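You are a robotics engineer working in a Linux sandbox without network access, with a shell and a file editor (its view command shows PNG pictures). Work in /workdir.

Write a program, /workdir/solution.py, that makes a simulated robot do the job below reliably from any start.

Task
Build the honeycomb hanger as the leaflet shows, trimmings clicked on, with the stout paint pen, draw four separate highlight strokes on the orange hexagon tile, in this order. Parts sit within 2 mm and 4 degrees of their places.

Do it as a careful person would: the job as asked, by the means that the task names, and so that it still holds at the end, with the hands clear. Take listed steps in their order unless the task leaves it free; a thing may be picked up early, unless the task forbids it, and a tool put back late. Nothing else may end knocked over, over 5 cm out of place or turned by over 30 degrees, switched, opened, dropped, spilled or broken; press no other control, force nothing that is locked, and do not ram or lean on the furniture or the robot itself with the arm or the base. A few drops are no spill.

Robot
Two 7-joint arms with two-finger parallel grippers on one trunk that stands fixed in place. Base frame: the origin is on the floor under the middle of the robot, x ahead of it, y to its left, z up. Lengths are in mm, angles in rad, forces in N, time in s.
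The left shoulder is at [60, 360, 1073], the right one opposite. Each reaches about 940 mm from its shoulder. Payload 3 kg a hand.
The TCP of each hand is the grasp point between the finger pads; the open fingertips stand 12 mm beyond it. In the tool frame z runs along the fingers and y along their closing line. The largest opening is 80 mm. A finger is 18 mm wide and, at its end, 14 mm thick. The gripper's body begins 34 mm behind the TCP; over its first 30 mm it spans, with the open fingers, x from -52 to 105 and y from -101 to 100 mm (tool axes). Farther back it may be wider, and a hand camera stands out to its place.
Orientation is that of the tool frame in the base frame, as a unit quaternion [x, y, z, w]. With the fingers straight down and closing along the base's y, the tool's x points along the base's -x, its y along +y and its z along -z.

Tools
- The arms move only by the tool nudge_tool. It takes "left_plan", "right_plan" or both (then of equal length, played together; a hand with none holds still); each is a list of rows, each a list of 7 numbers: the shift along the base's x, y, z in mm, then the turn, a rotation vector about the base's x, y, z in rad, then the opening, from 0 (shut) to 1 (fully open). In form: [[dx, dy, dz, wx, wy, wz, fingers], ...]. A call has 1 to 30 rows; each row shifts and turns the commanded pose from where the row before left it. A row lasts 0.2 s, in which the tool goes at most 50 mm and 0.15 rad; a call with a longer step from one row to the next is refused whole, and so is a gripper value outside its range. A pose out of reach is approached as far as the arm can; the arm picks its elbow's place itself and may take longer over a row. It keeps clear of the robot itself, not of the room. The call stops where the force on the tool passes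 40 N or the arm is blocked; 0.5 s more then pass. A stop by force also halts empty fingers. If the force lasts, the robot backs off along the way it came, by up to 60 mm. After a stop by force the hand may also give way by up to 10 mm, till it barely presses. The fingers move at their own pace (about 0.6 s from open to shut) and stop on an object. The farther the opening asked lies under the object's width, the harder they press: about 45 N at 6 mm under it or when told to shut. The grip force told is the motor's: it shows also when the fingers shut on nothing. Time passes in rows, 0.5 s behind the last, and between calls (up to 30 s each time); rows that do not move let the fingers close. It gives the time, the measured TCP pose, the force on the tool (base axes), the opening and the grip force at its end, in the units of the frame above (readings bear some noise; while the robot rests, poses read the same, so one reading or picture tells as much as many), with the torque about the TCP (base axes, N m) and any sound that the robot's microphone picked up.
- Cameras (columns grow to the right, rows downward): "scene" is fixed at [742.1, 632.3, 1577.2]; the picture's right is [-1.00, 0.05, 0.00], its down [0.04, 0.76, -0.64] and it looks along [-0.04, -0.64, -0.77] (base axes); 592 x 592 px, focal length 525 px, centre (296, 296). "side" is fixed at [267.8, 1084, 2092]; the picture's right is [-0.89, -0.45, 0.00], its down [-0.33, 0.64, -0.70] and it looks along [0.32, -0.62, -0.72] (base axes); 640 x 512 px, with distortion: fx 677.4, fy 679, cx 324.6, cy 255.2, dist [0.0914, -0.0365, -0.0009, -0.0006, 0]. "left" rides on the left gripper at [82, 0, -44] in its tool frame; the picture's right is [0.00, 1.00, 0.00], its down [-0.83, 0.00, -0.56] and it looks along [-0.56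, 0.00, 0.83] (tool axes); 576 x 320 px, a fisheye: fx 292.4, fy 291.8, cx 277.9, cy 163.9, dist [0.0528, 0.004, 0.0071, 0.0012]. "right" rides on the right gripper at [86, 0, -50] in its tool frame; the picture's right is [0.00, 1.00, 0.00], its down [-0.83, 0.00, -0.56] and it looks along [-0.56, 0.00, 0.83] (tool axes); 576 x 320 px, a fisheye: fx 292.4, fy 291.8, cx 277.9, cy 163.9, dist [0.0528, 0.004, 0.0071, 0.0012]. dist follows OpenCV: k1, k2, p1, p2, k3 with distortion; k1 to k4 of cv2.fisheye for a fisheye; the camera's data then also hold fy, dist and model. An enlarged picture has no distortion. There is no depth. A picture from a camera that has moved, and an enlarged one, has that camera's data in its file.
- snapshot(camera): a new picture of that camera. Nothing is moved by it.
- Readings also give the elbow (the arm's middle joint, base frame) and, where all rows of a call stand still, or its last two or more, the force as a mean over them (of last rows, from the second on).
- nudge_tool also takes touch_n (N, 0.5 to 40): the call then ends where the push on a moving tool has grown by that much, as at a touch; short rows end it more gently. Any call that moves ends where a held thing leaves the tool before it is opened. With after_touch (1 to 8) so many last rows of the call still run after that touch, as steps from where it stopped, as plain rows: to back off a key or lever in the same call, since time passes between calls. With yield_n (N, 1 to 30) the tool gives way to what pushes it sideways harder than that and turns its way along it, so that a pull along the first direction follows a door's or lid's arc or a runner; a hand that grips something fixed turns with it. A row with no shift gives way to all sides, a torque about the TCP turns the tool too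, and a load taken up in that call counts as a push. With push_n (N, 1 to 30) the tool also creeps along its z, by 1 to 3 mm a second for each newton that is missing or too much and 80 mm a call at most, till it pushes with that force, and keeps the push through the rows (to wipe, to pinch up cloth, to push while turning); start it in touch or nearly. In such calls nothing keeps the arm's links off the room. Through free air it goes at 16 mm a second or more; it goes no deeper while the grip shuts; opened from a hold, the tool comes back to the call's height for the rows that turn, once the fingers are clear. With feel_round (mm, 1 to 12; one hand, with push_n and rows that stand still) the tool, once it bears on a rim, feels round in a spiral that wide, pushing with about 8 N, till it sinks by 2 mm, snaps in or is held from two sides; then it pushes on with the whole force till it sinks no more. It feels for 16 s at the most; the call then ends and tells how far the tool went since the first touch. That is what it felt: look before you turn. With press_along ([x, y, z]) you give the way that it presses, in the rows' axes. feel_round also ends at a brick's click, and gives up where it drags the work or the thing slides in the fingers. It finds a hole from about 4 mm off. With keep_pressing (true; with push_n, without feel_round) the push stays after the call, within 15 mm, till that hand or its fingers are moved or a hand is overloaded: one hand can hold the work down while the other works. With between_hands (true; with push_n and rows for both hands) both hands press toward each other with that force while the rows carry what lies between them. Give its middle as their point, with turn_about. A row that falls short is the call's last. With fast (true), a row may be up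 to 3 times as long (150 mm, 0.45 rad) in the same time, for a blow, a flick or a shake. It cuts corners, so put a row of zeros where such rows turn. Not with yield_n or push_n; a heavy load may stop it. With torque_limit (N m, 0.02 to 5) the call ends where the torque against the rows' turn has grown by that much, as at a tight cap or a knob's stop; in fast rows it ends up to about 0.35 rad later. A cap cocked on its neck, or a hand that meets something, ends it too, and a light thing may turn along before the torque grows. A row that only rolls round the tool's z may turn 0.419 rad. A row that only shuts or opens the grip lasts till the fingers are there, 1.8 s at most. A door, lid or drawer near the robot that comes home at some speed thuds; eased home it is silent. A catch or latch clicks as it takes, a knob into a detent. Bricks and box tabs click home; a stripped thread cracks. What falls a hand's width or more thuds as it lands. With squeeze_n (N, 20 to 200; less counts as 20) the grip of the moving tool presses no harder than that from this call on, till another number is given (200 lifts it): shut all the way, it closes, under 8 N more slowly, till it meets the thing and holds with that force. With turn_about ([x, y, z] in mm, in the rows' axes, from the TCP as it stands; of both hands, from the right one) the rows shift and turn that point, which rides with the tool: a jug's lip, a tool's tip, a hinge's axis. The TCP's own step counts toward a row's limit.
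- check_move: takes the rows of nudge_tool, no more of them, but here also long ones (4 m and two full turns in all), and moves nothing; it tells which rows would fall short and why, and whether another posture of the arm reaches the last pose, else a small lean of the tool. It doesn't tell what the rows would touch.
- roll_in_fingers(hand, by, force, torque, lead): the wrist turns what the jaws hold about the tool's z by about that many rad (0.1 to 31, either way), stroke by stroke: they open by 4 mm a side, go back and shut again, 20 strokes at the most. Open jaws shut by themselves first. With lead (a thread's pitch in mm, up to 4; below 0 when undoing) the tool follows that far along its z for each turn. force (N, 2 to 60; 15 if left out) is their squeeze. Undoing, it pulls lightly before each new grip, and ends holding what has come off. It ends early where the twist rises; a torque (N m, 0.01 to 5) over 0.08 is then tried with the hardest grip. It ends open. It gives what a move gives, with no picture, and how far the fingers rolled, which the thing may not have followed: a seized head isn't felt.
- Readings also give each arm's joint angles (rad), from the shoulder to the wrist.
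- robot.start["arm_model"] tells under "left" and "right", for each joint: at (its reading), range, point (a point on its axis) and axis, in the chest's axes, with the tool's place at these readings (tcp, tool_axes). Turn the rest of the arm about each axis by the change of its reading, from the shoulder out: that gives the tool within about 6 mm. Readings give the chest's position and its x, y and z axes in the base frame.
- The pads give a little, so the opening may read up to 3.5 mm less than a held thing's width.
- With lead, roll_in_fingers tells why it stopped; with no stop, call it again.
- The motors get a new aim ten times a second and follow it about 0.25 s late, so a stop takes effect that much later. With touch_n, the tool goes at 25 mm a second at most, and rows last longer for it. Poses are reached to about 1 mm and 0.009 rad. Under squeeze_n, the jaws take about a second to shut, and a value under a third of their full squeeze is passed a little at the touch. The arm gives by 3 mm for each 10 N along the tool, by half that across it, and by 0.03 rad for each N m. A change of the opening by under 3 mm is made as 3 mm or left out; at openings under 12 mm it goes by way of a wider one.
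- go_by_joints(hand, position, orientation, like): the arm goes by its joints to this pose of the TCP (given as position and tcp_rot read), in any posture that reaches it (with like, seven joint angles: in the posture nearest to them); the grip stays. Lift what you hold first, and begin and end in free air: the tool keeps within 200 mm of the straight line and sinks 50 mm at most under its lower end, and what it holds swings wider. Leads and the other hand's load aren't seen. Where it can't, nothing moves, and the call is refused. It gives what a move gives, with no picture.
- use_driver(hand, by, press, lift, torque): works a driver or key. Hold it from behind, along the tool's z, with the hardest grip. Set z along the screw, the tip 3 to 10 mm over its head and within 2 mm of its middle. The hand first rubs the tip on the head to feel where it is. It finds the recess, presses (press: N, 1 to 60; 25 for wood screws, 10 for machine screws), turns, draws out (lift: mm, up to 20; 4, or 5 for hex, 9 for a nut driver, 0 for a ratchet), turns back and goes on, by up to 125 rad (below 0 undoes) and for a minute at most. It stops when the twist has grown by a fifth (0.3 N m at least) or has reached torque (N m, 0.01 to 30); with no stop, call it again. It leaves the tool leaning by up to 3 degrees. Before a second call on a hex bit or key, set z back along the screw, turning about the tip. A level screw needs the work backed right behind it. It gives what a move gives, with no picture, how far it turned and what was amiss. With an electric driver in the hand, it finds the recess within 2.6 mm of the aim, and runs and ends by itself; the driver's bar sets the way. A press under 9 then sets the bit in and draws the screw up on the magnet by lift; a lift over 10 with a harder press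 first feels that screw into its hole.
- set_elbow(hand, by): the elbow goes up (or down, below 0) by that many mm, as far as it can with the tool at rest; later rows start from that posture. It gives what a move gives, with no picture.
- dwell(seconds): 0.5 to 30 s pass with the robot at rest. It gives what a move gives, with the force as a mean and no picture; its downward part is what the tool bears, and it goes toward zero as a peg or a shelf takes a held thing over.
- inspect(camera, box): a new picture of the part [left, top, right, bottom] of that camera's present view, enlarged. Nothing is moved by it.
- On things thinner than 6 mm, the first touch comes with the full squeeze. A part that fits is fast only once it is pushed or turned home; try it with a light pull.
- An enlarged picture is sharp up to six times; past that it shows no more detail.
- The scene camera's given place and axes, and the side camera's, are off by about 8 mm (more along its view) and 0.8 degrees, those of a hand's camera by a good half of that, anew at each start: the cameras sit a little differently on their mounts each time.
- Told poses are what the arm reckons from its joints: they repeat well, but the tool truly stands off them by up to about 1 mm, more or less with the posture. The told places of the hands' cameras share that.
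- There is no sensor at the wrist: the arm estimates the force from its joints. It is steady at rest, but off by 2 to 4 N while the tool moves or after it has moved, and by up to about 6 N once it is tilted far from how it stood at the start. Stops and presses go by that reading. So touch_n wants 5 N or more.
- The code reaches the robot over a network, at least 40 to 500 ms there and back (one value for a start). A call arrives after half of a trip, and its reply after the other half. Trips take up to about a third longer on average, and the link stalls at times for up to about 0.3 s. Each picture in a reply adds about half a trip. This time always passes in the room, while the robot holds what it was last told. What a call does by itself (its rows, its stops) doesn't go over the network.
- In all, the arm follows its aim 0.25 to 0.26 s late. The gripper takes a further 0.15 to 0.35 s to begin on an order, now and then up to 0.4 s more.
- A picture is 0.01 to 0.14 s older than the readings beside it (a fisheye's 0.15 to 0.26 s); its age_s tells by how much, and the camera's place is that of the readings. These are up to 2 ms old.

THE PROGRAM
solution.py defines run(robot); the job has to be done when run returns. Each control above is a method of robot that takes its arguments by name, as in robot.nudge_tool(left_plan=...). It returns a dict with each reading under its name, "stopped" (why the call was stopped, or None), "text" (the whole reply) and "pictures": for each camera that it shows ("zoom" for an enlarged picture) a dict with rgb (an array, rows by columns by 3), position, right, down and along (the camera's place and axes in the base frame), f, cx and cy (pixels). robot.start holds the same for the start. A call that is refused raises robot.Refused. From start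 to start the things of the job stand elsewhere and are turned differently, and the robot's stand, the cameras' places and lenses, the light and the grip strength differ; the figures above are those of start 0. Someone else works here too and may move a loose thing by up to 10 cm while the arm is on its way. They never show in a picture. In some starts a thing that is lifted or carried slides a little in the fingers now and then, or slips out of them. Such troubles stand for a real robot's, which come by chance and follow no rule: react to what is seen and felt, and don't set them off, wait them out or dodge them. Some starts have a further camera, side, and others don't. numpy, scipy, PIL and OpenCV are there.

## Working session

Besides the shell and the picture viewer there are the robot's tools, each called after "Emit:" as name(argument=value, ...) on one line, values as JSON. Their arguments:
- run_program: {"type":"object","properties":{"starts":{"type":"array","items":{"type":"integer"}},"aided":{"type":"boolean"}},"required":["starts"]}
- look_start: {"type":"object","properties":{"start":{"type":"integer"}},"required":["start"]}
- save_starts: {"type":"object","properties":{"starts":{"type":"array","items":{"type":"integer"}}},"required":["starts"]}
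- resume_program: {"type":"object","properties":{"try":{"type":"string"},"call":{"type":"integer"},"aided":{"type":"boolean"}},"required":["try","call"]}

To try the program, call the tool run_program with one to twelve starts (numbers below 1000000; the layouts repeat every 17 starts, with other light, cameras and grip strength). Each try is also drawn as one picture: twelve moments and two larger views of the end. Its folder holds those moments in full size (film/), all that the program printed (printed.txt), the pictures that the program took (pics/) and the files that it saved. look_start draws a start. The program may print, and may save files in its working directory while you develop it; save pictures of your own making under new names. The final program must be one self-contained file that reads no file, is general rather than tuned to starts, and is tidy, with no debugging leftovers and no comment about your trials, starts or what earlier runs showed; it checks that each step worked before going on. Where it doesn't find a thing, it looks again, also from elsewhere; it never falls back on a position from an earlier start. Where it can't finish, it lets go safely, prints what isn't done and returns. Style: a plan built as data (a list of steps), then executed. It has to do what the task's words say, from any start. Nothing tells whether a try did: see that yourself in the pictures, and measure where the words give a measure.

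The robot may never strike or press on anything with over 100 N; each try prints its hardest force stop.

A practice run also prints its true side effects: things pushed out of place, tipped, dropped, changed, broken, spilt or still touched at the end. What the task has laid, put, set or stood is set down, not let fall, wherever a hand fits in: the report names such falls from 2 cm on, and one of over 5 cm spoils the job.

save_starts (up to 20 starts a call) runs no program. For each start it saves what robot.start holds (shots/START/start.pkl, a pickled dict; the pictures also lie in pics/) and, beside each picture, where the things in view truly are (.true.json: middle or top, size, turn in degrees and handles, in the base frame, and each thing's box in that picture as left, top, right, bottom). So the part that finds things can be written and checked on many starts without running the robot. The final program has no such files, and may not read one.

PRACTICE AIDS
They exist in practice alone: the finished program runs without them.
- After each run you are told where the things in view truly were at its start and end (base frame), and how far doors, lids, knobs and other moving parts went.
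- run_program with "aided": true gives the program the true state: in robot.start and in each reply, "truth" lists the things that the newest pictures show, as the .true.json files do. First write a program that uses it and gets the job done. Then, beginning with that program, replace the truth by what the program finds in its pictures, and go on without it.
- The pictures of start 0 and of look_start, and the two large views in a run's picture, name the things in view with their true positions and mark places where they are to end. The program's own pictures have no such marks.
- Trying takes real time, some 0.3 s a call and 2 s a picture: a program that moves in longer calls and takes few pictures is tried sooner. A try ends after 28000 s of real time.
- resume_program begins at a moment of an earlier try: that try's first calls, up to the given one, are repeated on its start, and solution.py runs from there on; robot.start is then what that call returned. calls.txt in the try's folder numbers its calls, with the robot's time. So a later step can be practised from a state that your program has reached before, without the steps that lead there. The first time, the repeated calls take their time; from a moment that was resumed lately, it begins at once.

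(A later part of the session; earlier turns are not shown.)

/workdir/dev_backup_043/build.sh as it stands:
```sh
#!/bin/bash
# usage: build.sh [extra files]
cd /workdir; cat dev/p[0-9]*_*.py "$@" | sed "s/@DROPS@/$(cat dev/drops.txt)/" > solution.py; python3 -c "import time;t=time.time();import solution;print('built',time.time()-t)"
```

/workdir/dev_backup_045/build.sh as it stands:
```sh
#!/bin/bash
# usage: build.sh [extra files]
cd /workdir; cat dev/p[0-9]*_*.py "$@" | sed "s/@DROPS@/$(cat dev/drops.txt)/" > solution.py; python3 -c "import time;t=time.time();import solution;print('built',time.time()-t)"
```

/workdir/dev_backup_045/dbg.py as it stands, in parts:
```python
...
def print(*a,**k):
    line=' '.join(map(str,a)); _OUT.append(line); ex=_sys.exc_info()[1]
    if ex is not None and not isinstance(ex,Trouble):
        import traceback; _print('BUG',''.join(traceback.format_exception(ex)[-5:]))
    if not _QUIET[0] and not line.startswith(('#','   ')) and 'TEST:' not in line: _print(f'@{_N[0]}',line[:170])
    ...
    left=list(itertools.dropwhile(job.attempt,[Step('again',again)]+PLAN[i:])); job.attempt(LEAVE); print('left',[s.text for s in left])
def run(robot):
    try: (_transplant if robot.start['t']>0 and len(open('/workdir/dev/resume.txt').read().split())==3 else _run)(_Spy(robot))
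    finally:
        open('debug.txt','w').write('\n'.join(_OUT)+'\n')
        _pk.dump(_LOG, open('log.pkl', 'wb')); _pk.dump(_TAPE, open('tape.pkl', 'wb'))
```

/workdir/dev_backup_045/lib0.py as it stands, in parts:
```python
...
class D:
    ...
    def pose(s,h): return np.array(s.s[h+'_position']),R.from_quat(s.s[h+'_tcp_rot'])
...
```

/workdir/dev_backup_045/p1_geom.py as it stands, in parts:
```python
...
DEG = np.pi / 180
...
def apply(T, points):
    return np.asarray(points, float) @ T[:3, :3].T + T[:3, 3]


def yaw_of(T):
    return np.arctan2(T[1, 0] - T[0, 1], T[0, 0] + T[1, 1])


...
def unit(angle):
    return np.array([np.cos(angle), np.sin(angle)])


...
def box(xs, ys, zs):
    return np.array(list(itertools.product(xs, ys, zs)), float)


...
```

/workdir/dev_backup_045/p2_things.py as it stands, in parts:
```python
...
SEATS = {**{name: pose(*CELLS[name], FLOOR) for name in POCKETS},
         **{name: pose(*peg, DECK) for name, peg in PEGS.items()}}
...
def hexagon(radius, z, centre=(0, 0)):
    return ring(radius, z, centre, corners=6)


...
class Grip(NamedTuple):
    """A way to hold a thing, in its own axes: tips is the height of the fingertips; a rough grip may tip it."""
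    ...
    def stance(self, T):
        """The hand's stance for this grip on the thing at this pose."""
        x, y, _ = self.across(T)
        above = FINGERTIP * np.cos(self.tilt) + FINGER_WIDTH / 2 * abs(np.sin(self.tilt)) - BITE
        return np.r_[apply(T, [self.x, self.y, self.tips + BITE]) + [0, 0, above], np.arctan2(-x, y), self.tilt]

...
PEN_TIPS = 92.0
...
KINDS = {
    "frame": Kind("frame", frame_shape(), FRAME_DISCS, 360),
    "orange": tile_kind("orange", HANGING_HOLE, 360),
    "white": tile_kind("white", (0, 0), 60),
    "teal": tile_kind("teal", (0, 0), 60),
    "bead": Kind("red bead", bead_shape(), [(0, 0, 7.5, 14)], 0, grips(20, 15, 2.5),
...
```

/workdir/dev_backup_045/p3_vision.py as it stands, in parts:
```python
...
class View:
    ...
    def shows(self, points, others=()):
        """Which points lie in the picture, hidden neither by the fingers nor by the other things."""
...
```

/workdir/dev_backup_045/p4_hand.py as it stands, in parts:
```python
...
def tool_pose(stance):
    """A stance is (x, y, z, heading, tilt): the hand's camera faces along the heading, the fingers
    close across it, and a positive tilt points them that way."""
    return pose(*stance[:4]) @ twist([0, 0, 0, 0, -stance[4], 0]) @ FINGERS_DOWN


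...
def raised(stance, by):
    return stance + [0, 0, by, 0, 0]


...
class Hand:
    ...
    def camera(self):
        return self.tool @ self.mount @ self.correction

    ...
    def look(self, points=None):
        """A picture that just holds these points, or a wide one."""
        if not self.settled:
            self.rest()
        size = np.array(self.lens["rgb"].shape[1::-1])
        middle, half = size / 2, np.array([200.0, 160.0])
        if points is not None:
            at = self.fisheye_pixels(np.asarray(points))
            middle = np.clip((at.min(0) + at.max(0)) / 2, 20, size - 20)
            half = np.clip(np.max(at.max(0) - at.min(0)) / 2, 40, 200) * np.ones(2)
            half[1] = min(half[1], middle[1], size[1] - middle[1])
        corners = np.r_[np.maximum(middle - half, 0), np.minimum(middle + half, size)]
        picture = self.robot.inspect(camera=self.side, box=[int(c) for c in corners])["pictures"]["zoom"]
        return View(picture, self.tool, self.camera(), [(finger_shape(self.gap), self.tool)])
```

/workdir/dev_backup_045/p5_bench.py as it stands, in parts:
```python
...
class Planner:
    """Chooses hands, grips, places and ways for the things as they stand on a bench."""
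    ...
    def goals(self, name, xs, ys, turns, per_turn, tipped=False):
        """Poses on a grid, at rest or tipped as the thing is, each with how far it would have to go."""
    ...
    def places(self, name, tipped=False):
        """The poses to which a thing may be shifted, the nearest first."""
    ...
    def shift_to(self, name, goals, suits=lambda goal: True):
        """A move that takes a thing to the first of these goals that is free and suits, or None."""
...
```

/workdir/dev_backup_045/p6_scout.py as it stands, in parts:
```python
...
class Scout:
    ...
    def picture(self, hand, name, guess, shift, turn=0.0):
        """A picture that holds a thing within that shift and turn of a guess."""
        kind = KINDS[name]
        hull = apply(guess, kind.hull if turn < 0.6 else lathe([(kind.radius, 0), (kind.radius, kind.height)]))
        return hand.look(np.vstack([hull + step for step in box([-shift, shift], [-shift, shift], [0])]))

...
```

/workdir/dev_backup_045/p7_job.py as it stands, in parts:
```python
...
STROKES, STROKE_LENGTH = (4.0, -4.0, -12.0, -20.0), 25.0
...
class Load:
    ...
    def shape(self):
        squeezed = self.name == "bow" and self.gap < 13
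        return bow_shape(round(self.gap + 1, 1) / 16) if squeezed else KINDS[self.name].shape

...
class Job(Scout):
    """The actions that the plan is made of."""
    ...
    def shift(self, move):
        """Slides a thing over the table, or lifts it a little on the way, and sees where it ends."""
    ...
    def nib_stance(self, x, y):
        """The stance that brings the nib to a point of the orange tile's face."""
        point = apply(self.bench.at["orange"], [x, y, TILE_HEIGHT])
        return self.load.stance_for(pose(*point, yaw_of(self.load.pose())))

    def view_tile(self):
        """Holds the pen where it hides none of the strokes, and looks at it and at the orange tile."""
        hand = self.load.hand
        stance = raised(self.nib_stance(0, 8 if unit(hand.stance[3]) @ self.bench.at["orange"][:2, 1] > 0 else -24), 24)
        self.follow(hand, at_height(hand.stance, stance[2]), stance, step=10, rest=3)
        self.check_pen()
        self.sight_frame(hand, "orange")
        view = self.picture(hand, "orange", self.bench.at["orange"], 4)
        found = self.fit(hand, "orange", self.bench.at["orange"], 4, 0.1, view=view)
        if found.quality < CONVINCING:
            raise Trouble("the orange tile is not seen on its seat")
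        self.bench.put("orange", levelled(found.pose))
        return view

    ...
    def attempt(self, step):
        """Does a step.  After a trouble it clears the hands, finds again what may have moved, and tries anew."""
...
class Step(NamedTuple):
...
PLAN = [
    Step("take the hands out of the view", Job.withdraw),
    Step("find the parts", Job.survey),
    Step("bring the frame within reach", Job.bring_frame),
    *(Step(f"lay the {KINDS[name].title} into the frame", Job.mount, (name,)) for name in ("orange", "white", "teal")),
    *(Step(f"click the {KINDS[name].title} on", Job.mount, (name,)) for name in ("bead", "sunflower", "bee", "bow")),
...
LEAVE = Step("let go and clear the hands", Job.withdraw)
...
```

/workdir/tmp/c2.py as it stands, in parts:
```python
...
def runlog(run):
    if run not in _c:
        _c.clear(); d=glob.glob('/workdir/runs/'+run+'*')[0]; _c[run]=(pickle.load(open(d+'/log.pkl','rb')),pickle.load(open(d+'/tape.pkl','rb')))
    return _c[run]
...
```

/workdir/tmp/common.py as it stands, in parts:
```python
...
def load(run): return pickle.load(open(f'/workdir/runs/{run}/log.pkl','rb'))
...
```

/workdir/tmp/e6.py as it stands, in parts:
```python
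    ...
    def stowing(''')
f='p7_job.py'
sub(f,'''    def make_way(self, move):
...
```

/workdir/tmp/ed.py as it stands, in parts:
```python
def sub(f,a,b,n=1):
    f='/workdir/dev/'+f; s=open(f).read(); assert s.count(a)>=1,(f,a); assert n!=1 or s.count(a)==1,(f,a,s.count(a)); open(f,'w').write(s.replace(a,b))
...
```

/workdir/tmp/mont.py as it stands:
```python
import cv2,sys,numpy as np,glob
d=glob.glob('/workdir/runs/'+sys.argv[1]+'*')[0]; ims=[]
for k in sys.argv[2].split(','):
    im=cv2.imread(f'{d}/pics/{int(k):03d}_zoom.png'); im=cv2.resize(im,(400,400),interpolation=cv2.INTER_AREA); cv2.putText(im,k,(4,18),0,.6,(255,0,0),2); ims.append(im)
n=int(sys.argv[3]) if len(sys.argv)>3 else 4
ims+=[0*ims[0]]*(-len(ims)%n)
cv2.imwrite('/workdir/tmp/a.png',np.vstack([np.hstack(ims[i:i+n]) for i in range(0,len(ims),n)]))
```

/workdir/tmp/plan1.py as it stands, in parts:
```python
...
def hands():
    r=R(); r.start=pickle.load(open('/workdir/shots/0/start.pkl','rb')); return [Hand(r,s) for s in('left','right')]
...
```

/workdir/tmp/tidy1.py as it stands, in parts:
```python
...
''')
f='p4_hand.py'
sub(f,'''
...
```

View /workdir/tmp/a.png

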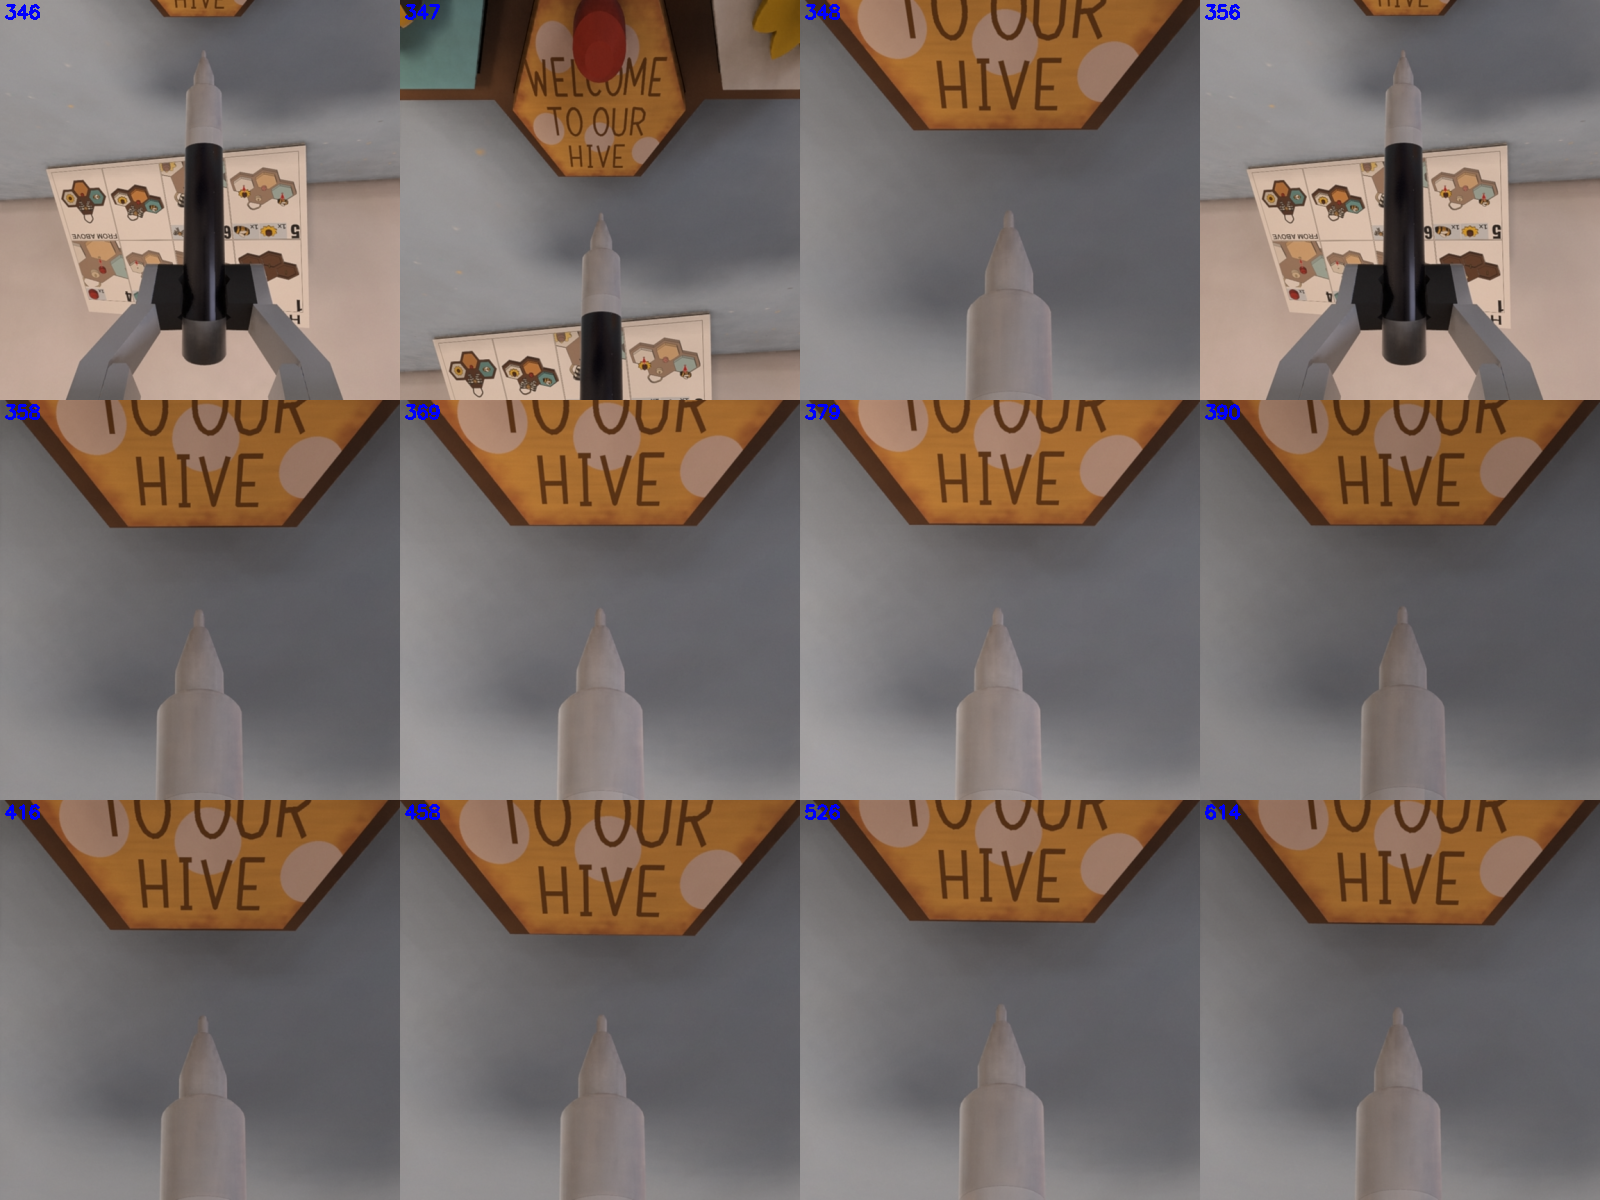

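```bash
cd /workdir && python3 tmp/mont.py 045_start2003 347,357,368,378,389,457,525,680; for k in 346 347 348; do cat runs/045_start2003/pics/${k}_zoom.json | tr -d '\n ' | cut -c1-400; echo; done; ls runs/045_start2003/pics | grep png | tail -12 | tr '\n' ' '
```

```text
{"position":[657.5,110.8,871.2],"right":[0.2332,0.9724,0.0018],"down":[0.2297,-0.057,0.9716],"along":[0.9449,-0.2262,-0.2367],"f":362.2,"cx":291.6,"cy":262.0,"age_s":0.221}

{"position":[657.5,110.7,871.3],"right":[0.2333,0.9724,0.0017],"down":[0.2297,-0.0569,0.9716],"along":[0.9449,-0.2263,-0.2367],"f":387.2,"cx":287.6,"cy":508.8,"age_s":0.236}

{"position":[657.5,110.7,871.3],"right":[0.2333,0.9724,0.0017],"down":[0.2297,-0.0569,0.9716],"along":[0.9449,-0.2263,-0.2367],"f":863.0,"cx":296.3,"cy":754.5,"age_s":0.21}

659_zoom.png 660_zoom.png 661_zoom.png 669_zoom.png 670_zoom.png 671_zoom.png 679_zoom.png 680_zoom.png 681_zoom.png 683_zoom.png 684_zoom.png 692_zoom.png 
```

View /workdir/tmp/a.png

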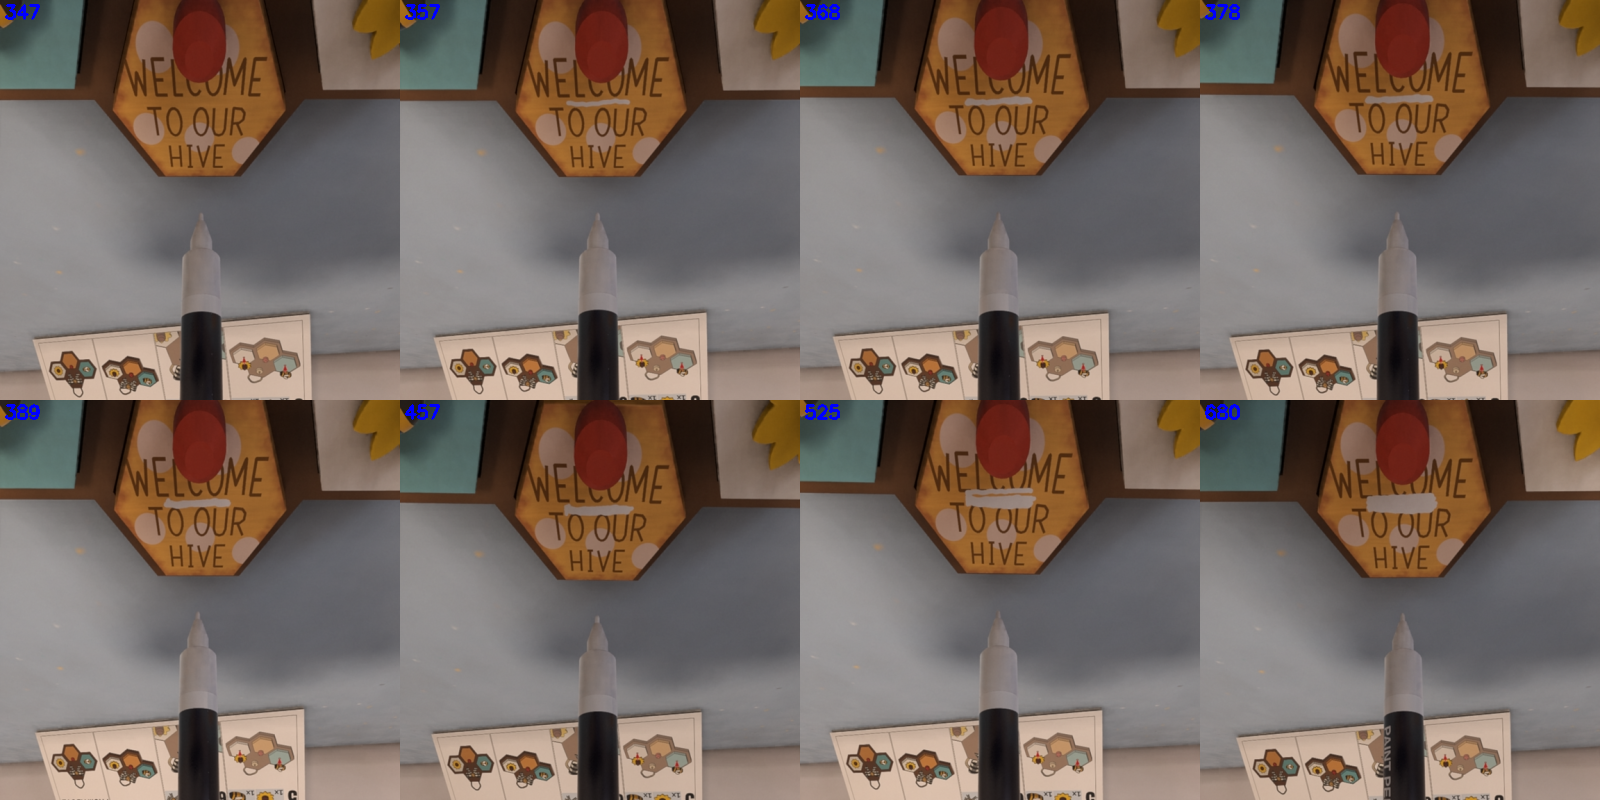

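```bash
cd /workdir && cat tmp/c2.py | head -40; cat > tmp/insp.py <<'EOF'
import pickle,glob,numpy as np,cv2
rows=[]
for d in sorted(glob.glob('/workdir/runs/044_*'))[:4]:
    T=pickle.load(open(d+'/tape.pkl','rb')); st=T[0][2]
    for nm,k,rep in T[1:]:
        if nm!='inspect': continue
        L=st['pictures'][k['camera']]; p=rep['pictures']['zoom']; b=np.array(k['box'],float)
        K=np.array([[L['f'],0,L['cx']],[0,L.get('fy',L['f']),L['cy']],[0,0,1]]); D=np.array(L['dist'],float)
        un=lambda pts: cv2.fisheye.undistortPoints(np.array(pts,float).reshape(-1,1,2),K,D).reshape(-1,2)
        h,w=cv2.imdecode(p['rgb'],1).shape[:2]
        crop=np.array([-p['cx'],-p['cy'],w-p['cx'],h-p['cy']])/p['f']
        c=un([[b[0],b[1]],[b[2],b[1]],[b[0],b[3]],[b[2],b[3]]])
        m=un([[(b[0]+b[2])/2,(b[1]+b[3])/2]])[0]
        rows.append((b,(w,h),crop,c,m))
np.set_printoptions(precision=3,suppress=True,linewidth=200)
for b,s,crop,c,m in rows[::22]:
    print(b,s,'crop mid',(crop[:2]+crop[2:])/2,'half',(crop[2]-crop[0]).round(3)/2,'| corners mid',(c.min(0)+c.max(0))/2,'half',np.ptp(c,axis=0)/2,'m',m)
EOF
python3 tmp/insp.py
```

```text
import pickle,sys,cv2,numpy as np,glob,os
src=''.join(open(f).read() for f in sorted(glob.glob('/workdir/dev/p[0-9]*_*.py')))
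exec(compile(src,'src','exec'),globals())
np.set_printoptions(precision=2,suppress=True,linewidth=160)
_c={}
def runlog(run):
    if run not in _c:
        _c.clear(); d=glob.glob('/workdir/runs/'+run+'*')[0]; _c[run]=(pickle.load(open(d+'/log.pkl','rb')),pickle.load(open(d+'/tape.pkl','rb')))
    return _c[run]
def view_at(run,call):
    L,T=runlog(run); e=[e for e in L if e['call']==call][0]; p=dict(T[call][2]['pictures']['zoom']); p['rgb']=cv2.imdecode(p['rgb'],1)
    return View(p,e['tool'],e['camera'],[(finger_shape(e['gap']),e['tool'])]),e
def overlay(v,items,size=576):
    im=np.ascontiguousarray(v.rgb[...,::-1]).copy()
    for sh,T in items:
        for p in v.edges(sh,T)[0]: cv2.circle(im,tuple(np.round(p*16).astype(int)),12,(0,255,0),-1,cv2.LINE_AA,4)
    return cv2.resize(im,(int(im.shape[1]*size/im.shape[0]),size),interpolation=cv2.INTER_AREA)
def save(ims,cols=4):
    h=max(i.shape[0] for i in ims); w=max(i.shape[1] for i in ims); ims=[cv2.copyMakeBorder(i,0,h-i.shape[0],0,w-i.shape[1],0) for i in ims]
    cols=min(cols,len(ims)); ims+=[ims[0]*0]*(-len(ims)%cols)
    cv2.imwrite('/workdir/tmp/a.png',np.vstack([np.hstack(ims[k:k+cols]) for k in range(0,len(ims),cols)]))
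def agreement(v,sh,T,others=(),size=576,crop=True):
    px,n,_,scale=v.edges(sh,T,others); off,found=v.nearest_edges(px,n,max(2,int(.5/scale.mean()))); ok=found&(abs(off*scale)<np.maximum(.35,1.1*scale))
    lo=np.maximum(px.min(0)-15,0).astype(int); hi=(px.max(0)+15).astype(int); im=np.ascontiguousarray(v.rgb[lo[1]:hi[1],lo[0]:hi[0],::-1]); k=size/max(im.shape[:2]); im=cv2.resize(im,None,fx=k,fy=k,interpolation=cv2.INTER_CUBIC)
    for p,o in zip(px,ok): cv2.circle(im,tuple(np.round(((p-lo+.5)*k-.5)*16).astype(int)),20,(0,255,0) if o else (0,0,255),-1,cv2.LINE_AA,4)
    return im
[ 76. 243. 476. 320.] (576, 576) crop mid [-0.011  0.479] half 0.8675 | corners mid [-0.011  0.5  ] half [0.868 0.181] m [-0.007  0.422]
[177.  51. 365. 239.] (576, 576) crop mid [-0.027 -0.073] half 0.3465 | corners mid [-0.027 -0.074] half [0.346 0.345] m [-0.024 -0.065]
[151. 185. 378. 320.] (576, 576) crop mid [-0.057  0.345] half 0.4435 | corners mid [-0.057  0.346] half [0.444 0.271] m [-0.047  0.312]
[220. 196. 316. 292.] (576, 576) crop mid [-0.036  0.29 ] half 0.1795 | corners mid [-0.037  0.29 ] half [0.175 0.179] m [-0.035  0.281]
[132. 178. 400. 320.] (576, 576) crop mid [-0.053  0.34 ] half 0.5335 | corners mid [-0.054  0.34 ] half [0.534 0.29 ] m [-0.042  0.299]
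[304. 135. 384. 215.] (576, 576) crop mid [0.235 0.04 ] half 0.1455 | corners mid [0.235 0.04 ] half [0.145 0.143] m [0.229 0.039]
[223.  91. 353. 221.] (576, 576) crop mid [ 0.037 -0.029] half 0.2305 | corners mid [ 0.037 -0.029] half [0.23 0.23] m [ 0.035 -0.027]
[154.   2. 422. 270.] (576, 576) crop mid [ 0.047 -0.125] half 0.5375 | corners mid [ 0.046 -0.125] half [0.537 0.532] m [ 0.035 -0.096]
[244. 126. 324. 206.] (576, 576) crop mid [0.021 0.007] half 0.1385 | corners mid [0.021 0.007] half [0.138 0.139] m [0.021 0.007]
[175.   0. 382. 175.] (576, 576) crop mid [ 0.003 -0.301] half 0.404 | corners mid [ 0.003 -0.301] half [0.404 0.341] m [ 0.002 -0.267]
[103.  27. 308. 232.] (576, 576) crop mid [-0.302 -0.148] half 0.412 | corners mid [-0.302 -0.148] half [0.412 0.412] m [-0.253 -0.12 ]
[153. 150. 391. 320.] (576, 576) crop mid [-0.025  0.283] half 0.4665 | corners mid [-0.026  0.283] half [0.467 0.333] m [-0.021  0.248]
[166. 153. 385. 320.] (576, 576) crop mid [-0.01   0.286] half 0.4255 | corners mid [-0.01   0.285] half [0.426 0.324] m [-0.008  0.253]
[145.   0. 412. 249.] (576, 576) crop mid [ 0.003 -0.17 ] half 0.5355 | corners mid [ 0.003 -0.171] half [0.536 0.489] m [ 0.002 -0.136]
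[204. 161. 410. 320.] (576, 576) crop mid [0.122 0.305] half 0.4025 | corners mid [0.122 0.305] half [0.402 0.316] m [0.102 0.268]
[218.  22. 330. 134.] (576, 576) crop mid [-0.015 -0.315] half 0.2125 | corners mid [-0.015 -0.316] half [0.208 0.212] m [-0.014 -0.302]
[122.  35. 202. 115.] (576, 576) crop mid [-0.442 -0.341] half 0.175 | corners mid [-0.442 -0.341] half [0.175 0.169] m [-0.426 -0.328]
[150. 169. 361. 320.] (576, 576) crop mid [-0.094  0.318] half 0.411 | corners mid [-0.094  0.318] half [0.411 0.3  ] m [-0.078  0.283]
[186. 192. 327. 320.] (576, 576) crop mid [-0.084  0.348] half 0.2685 | corners mid [-0.084  0.349] half [0.268 0.251] m [-0.075  0.325]
[166.  76. 324. 233.] (576, 576) crop mid [-0.123 -0.036] half 0.287 | corners mid [-0.124 -0.036] half [0.287 0.287] m [-0.113 -0.032]
[163.   0. 369. 178.] (576, 576) crop mid [-0.05  -0.298] half 0.4025 | corners mid [-0.05  -0.298] half [0.403 0.349] m [-0.041 -0.262]
```

```bash
cd /workdir && cat tmp/ed.py | head -20; cat tmp/same.py; for d in runs/04[34]_* runs/037_*; do echo -n "$(basename $d) "; grep "view_tile" $d/debug.txt | grep -v " L[0-9]" | tail -1 | sed 's/.*->//' | cut -c1-50; done
```

```text
def sub(f,a,b,n=1):
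    f='/workdir/dev/'+f; s=open(f).read(); assert s.count(a)>=1,(f,a); assert n!=1 or s.count(a)==1,(f,a,s.count(a)); open(f,'w').write(s.replace(a,b))
def span(f,a,b,new):
    f='/workdir/dev/'+f; s=open(f).read(); i=s.index(a); j=s.index(b,i) if b else len(s); open(f,'w').write(s[:i]+new+s[j:])
"""same.py RUN..: the current code, replayed on a tape, must make the same calls."""
import pickle,sys,glob,cv2,numpy as np
src=''.join(open(f).read() for f in sorted(glob.glob('/workdir/dev/p[0-9]*_*.py')))
for run in sys.argv[1:]:
    d=glob.glob('/workdir/runs/'+run+'*')[0]; out=[]; G={'print':lambda *a:out.append(' '.join(map(str,a)))}; exec(compile(src,'sol','exec'),G)
    tape=pickle.load(open(d+'/tape.pkl','rb')); un=lambda rep:{**rep,'pictures':{c:{**p,'rgb':cv2.imdecode(p['rgb'],1)} for c,p in rep['pictures'].items()}}
    class Stop(BaseException): pass
    class R:
        start=un(tape[0][2]); Refused=KeyError; n=0
        def __getattr__(s,name):
            def fn(**k):
                s.n+=1; nm,k0,rep=tape[s.n]
                same=nm==name and k.keys()==k0.keys() and all(k[a]==k0[a] if isinstance(k[a],str) else np.shape(k[a])==np.shape(k0[a]) and np.allclose(k[a],k0[a],atol=1e-3) for a in k)
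                if not same: print(run,'DIVERGED at',s.n,name,nm); raise Stop
                return un(rep)
            return fn
    r=R()
    try: G['run'](r); print(run,'same',r.n,len(tape)-1,out)
    except Stop: print(out)
043_start68  [633.2  13.7 888.5] [144.1  -0.5] gap 15.0 38 F [
043_start69  [656.5  13.3 888.1] [9.1 0.1] gap 15.1 36 F [ 0.4
043_start70  [687.3  61.2 887.9] [-7.6 -0.3] gap 15.2 32 F [-2
043_start71  [701.6 -81.3 887.9] [-3.8 -0.5] gap 15.6 39 F [-1
043_start72  [729.7  92.4 890. ] [87.4 14.1] gap 15.0 29 F [0.
043_start73  [668.7 -20.5 890.2] [-4.2 15.1] gap 15.0 42 F [ 0
043_start74  [641.9 154.6 888.7] [7.1 0. ] gap 15.6 38 F [0.5 
043_start75  [767.9  52.3 889.5] [15.3 15.3] gap 15.1 33 F [-0
043_start77  [646.    5.2 887.7] [31.1  0.5] gap 15.4 43 F [0.
043_start78  [716.4  31.3 888.6] [33.6  0. ] gap 15.0 35 F [-1
043_start79  [682.1 -66.6 890.6] [88. 15.] gap 15.0 42 F [-0.3
043_start80  [677.2 -46.1 889.7] [105.2  -0.4] gap 15.5 36 F [
044_start1001  [652.8  59.1 888.2] [103.6  -0.4] gap 15.6 30 F [
044_start1002  [673.   -4.5 888.3] [92.4 -0.3] gap 15.2 34 F [ 1
044_start1003  [634.   14.3 888.5] [143.6  -0.7] gap 15.2 36 F [
044_start1004  [642.7  58.9 888.9] [ 7.  -0.3] gap 14.9 42 F [-2
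044_start1005  [686.1  58.9 887.6] [-7.6  0.9] gap 15.6 38 F [-1
044_start1006  [701.5 -81.7 889.2] [-6.2 -0.1] gap 15.6 37 F [0.
044_start1007  [648.1  34.4 886.8] [76.6  0.5] gap 15.0 37 F [ 1
044_start1008  [641.5  -6.7 890. ] [163.   14.4] gap 15.4 38 F [
044_start1009  [644.2 155.5 889.5] [ 7.9 -0.2] gap 15.6 43 F [ 0
044_start1010  [767.9  56.7 890.5] [16.1 15.3] gap 14.9 42 F [-1
044_start1011  [656.1 -23.7 887.8] [ 5.3 -0. ] gap 15.7 36 F [ 0
044_start1012  [644.7   4.1 887.9] [31.7  0.4] gap 15.3 43 F [ 0
037_start63  [674.1 -24.2 888.3] [103.6  -0.5] gap 14.9 39 F [
037_start64  [627.   72.2 888.8] [112.4  -0.6] gap 15.0 40 F [
037_start65  [780.8  84.5 891.4] [-13.2  30.8] gap 15.0 38 F [
037_start66  [652.4  56.  889.1] [104.4  -0.4] gap 15.6 29 F [
037_start67  [667.9  -3.9 887.6] [92.8 -0. ] gap 15.0 37 F [ 1
037_start76  [653.9 -22.6 886.3] [4.7 0.2] gap 15.6 27 F [-1.8
```

```bash
cd /workdir/tmp && python3 - <<'EOF'
from ed import *
sub('p4_hand.py',"half = np.clip(np.max(at.max(0) - at.min(0)) / 2, 40, 200) * np.ones(2)","half = np.clip(abs(at - middle).max(), 40, 200) * np.ones(2)")
EOF
cat > geo.py <<'EOF'
from c2 import *
L,T=runlog('044_start1001'); st=dict(T[0][2]); st['pictures']={c:{**p,'rgb':cv2.imdecode(p['rgb'],1)} for c,p in st['pictures'].items()}
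class R:
    start=st
    def inspect(s,camera,box):
        L=st['pictures'][camera]; b=np.array(box,float); K=np.array([[L['f'],0,L['cx']],[0,L['f'],L['cy']],[0,0,1]])
        c=cv2.fisheye.undistortPoints(np.array([[b[0],b[1]],[b[2],b[1]],[b[0],b[3]],[b[2],b[3]]]).reshape(-1,1,2),K,np.array(L['dist'],float)).reshape(-1,2)
        m=(c.min(0)+c.max(0))/2; h=np.ptp(c,axis=0).max()/2; f=288/h; s.box=box
        return {'pictures':{'zoom':dict(rgb=np.zeros((576,576,3),np.uint8),f=f,cx=288-m[0]*f,cy=288-m[1]*f)}}
r=R(); job=Job(r)
for hand in job.hands:
  for tilt in (0,15,30,42):
    for side in (1,-1):
      for slide in (-6,0,9):
        tile=pose(750,0,746,side*90*DEG); job.bench.at={'orange':tile}
        g=Grip(-side*90*DEG,16,PEN_TIPS+slide,tilt=tilt*DEG); y=8 if unit(0)@tile[:2,1]>0 else -24
        pen=tile@pose(0,y,14+24); hand.tool=tool_pose(g.stance(pen)); hand.gap=15; hand.settled=True
        v=job.picture(hand,'orange',tile,4)
        others=[(KINDS['pen'].shape,pen),(KINDS['bead'].shape,tile@pose(0,22,14))]
        out=[v.shows(apply(tile,box(np.linspace(-.38,.38,40)*25,yy+np.linspace(-2.5,2.5,21),[14])),others).mean() for yy in STROKES]
        print(hand.side,tilt,side,slide,r.box,np.round(out,2),'outline',v.shows(apply(tile,hexagon(31,14)[:6])).sum(), 'f',int(v.f))
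EOF
python3 geo.py | grep -v "^left"
```

```text
right 0 1 -6 [221, 30, 333, 142] [1. 1. 1. 1.] outline 6 f 1383
right 0 1 0 [223, 29, 331, 137] [1. 1. 1. 1.] outline 6 f 1429
right 0 1 9 [225, 27, 329, 131] [1. 1. 1. 1.] outline 6 f 1476
right 0 -1 -6 [223, 54, 331, 162] [1. 1. 1. 1.] outline 6 f 1480
right 0 -1 0 [225, 53, 329, 157] [1. 1. 1. 1.] outline 6 f 1534
right 0 -1 9 [227, 50, 327, 150] [1. 1. 1. 1.] outline 6 f 1588
right 15 1 -6 [214, 0, 340, 72] [1. 1. 1. 1.] outline 6 f 1200
right 15 1 0 [216, 0, 338, 64] [1. 1. 1. 1.] outline 6 f 1241
right 15 1 9 [218, 0, 336, 53] [1. 1. 1. 1.] outline 6 f 1284
right 15 -1 -6 [217, 0, 336, 119] [1. 1. 1. 1.] outline 6 f 1233
right 15 -1 0 [219, 0, 335, 110] [1. 1. 1. 1.] outline 6 f 1307
right 15 -1 9 [221, 0, 333, 98] [1. 1. 1. 1.] outline 6 f 1355
right 30 1 -6 [177, 0, 376, 40] [1. 1. 1. 1.] outline 6 f 743
right 30 1 0 [173, 0, 380, 40] [1. 1. 1. 1.] outline 6 f 712
right 30 1 9 [168, 0, 386, 40] [1. 1. 1. 1.] outline 4 f 673
right 30 -1 -6 [208, 0, 346, 40] [1. 1. 1. 1.] outline 6 f 1093
right 30 -1 0 [205, 0, 349, 40] [1. 1. 1. 1.] outline 6 f 1046
right 30 -1 9 [198, 0, 356, 40] [1. 1. 1. 1.] outline 6 f 949
right 42 1 -6 [118, 0, 435, 40] [1. 1. 1. 1.] outline 4 f 440
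right 42 1 0 [112, 0, 441, 40] [1. 1. 1. 1.] outline 4 f 420
right 42 1 9 [105, 0, 449, 40] [1. 1. 1. 1.] outline 4 f 398
right 42 -1 -6 [157, 0, 396, 40] [1. 1. 1. 1.] outline 6 f 609
right 42 -1 0 [151, 0, 403, 40] [1. 1. 1. 1.] outline 6 f 574
right 42 -1 9 [142, 0, 412, 40] [1. 1. 1. 1.] outline 4 f 531
```

```bash
cd /workdir/tmp && python3 - <<'EOF'
from ed import *
sub('p7_job.py',"""        stance = raised(self.nib_stance(0, 8 if unit(hand.stance[3]) @ self.bench.at["orange"][:2, 1] > 0 else -24), 24)
""","""        beyond = self.nib_stance(0, 12 if unit(hand.stance[3]) @ self.bench.at["orange"][:2, 1] > 0 else -28)
        to_eye = hand.camera()[:3, 3] - self.load.pose()[:3, 3]
        stance = beyond + np.r_[24 * to_eye / to_eye[2], 0, 0]
""")
sub('dbg.py',"""def run(robot):
    try: (""","""def _scrambled(spy):
    rng=np.random.default_rng(int(abs(spy.start['left_position'][0])*10+abs(spy.start['right_position'][1])*1000)+_SEED)
    job=Job(spy); [job.attempt(s) for s in PLAN[:2]]
    def one(job,name):
        T=job.bench.at[name]; h=job.bench.height
        if name=='stand': goals=[g for g in job.planner.places('stand')]; goals=[goals[k] for k in rng.permutation(len(goals))]
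        elif name=='frame': goals=[pose(rng.uniform(700,860),rng.uniform(-170,170),h,yaw_of(T)+rng.uniform(-75,75)*DEG) for _ in range(150)]
        else: goals=[pose(rng.uniform(590,900),rng.uniform(-470,470),h,yaw_of(T)+rng.uniform(-120,120)*DEG) for _ in range(150)]
        move=job.planner.shift_to(name,goals,lambda g: name!='stand' or abs(g[1,3])>180)
        if move: job.shift(move)
    if 'scramble' in _DROPS:
        for name in [*rng.permutation(list(SEATS))[:3],'frame',*rng.permutation(list(SEATS))[:3],'frame','stand']: job.attempt(Step('scramble',one,(str(name),)))
    job.attempt(LEAVE); new=Job(spy); new.hands[:]=job.hands
    tilts=[int(d[4:]) for d in _DROPS if d.startswith('tilt')]
    if tilts: Planner.TILTS['pen']=(int(rng.choice(tilts)),)
    print('scrambled; pen tilts',Planner.TILTS['pen'])
    left=list(itertools.dropwhile(new.attempt,PLAN)); new.attempt(LEAVE); print('left',[s.text for s in left])
def run(robot):
    global _run
    if any(d=='scramble' or d.startswith('tilt') for d in _DROPS): _run=_scrambled
    try: (""")
EOF
sed -i 's/y=8 if unit(0)@tile\[:2,1\]>0 else -24/y=12 if unit(0)@tile[:2,1]>0 else -28/; s/pen=tile@pose(0,y,14+24); /pen=tile@pose(0,y,14); hand.tool=tool_pose(g.stance(pen)); e=hand.camera()[:3,3]-pen[:3,3]; pen=pose(*24*e\/e[2])@pen; /' geo.py && python3 geo.py | grep -v "^left"; cd .. && dev/build.sh dev/dbg.py
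```

```text
right 0 1 -6 [222, 46, 331, 155] [1. 1. 1. 1.] outline 6 f 1452
right 0 1 0 [224, 43, 330, 149] [1. 1. 1. 1.] outline 6 f 1487
right 0 1 9 [226, 40, 328, 142] [1. 1. 1. 1.] outline 6 f 1536
right 0 -1 -6 [224, 69, 329, 174] [1. 1. 1. 1.] outline 6 f 1541
right 0 -1 0 [226, 66, 328, 168] [1. 1. 1. 1.] outline 6 f 1584
right 0 -1 9 [228, 62, 326, 160] [1. 1. 1. 1.] outline 6 f 1643
right 15 1 -6 [217, 0, 337, 115] [1. 1. 1. 1.] outline 6 f 1262
right 15 1 0 [218, 0, 335, 104] [1. 1. 1. 1.] outline 6 f 1295
right 15 1 9 [220, 0, 333, 88] [1. 1. 1. 1.] outline 6 f 1342
right 15 -1 -6 [220, 23, 333, 136] [1. 1. 1. 1.] outline 6 f 1354
right 15 -1 0 [222, 18, 332, 129] [1. 1. 1. 1.] outline 6 f 1366
right 15 -1 9 [223, 12, 330, 119] [1. 1. 1. 1.] outline 6 f 1396
right 30 1 -6 [209, 0, 344, 40] [1. 1. 1. 1.] outline 6 f 1118
right 30 1 0 [209, 0, 344, 40] [1. 1. 1. 1.] outline 6 f 1118
right 30 1 9 [199, 0, 354, 40] [1. 1. 1. 1.] outline 6 f 968
right 30 -1 -6 [214, 0, 339, 73] [1. 1. 1. 1.] outline 6 f 1210
right 30 -1 0 [215, 0, 338, 57] [1. 1. 1. 1.] outline 6 f 1230
right 30 -1 9 [217, 0, 337, 40] [1. 1. 1. 1.] outline 6 f 1262
right 42 1 -6 [177, 0, 376, 40] [0.89 1.   1.   1.  ] outline 6 f 743
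right 42 1 0 [166, 0, 387, 40] [0.96 1.   1.   1.  ] outline 6 f 663
right 42 1 9 [151, 0, 402, 40] [1. 1. 1. 1.] outline 6 f 576
right 42 -1 -6 [207, 0, 346, 40] [1. 1. 1. 1.] outline 6 f 1085
right 42 -1 0 [197, 0, 356, 40] [1. 1. 1. 1.] outline 6 f 943
right 42 -1 9 [182, 0, 371, 40] [1. 1. 1. 1.] outline 6 f 785
built 0.537193775177002
```

Emit:
run_program(starts=[2003], aided=true)

```text
start 2003: the program ran to its end; ended at 567 s after 322 calls; force stops 0; side effects: none; picture: runs/046_start2003/film.png
truly, at the start (base frame, mm): honeycomb frame middle [858.0, 135.0, 753.0], turned 76.0 degrees; teal hexagon tile middle [822.0, -199.0, 747.0], turned 54.0 degrees; orange hexagon tile middle [751.0, 345.0, 747.0], turned 78.0 degrees; white hexagon tile middle [637.0, 324.0, 747.0], turned 19.0 degrees; red bead middle [646.0, 60.0, 747.0], turned 78.0 degrees; small sunflower middle [731.0, -23.0, 747.0], turned 178.0 degrees; gingham bow middle [675.0, -238.0, 748.0], turned 54.0 degrees; resin bee middle [666.0, 236.0, 747.0], turned 111.0 degrees; stout paint pen middle [681.0, -350.0, 811.0], turned -114.0 degrees; pen stand middle [679.0, -351.0, 763.0], turned -114.0 degrees
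truly, at the end (base frame, mm): honeycomb frame middle [682.0, 102.0, 753.0], turned 77.0 degrees; teal hexagon tile middle [687.0, 40.0, 753.0], turned 17.0 degrees; orange hexagon tile middle [734.0, 91.0, 753.0], turned 77.0 degrees; white hexagon tile middle [714.0, 155.0, 753.0], turned 17.0 degrees; red bead middle [712.0, 95.0, 767.0], turned 75.0 degrees; small sunflower middle [714.0, 155.0, 768.0], turned -175.0 degrees; gingham bow middle [669.0, 105.0, 768.0], turned 77.0 degrees; resin bee middle [688.0, 40.0, 768.0], turned 77.0 degrees; stout paint pen middle [681.0, -349.0, 812.0], turned -114.0 degrees; pen stand middle [680.0, -350.0, 763.0], turned -114.0 degrees
@93 lay the teal tile into the frame: the right hand did not get there (stopped in row 5 (right hand): the held thing left the tool; the commanded pose is now the measured on
@94 the teal tile fell
@221 click the bow on: the right hand did not get there (stopped in row 13 (right hand): the held thing left the tool; the commanded pose is now the measured one)
@222 the bow fell
@322 done
```

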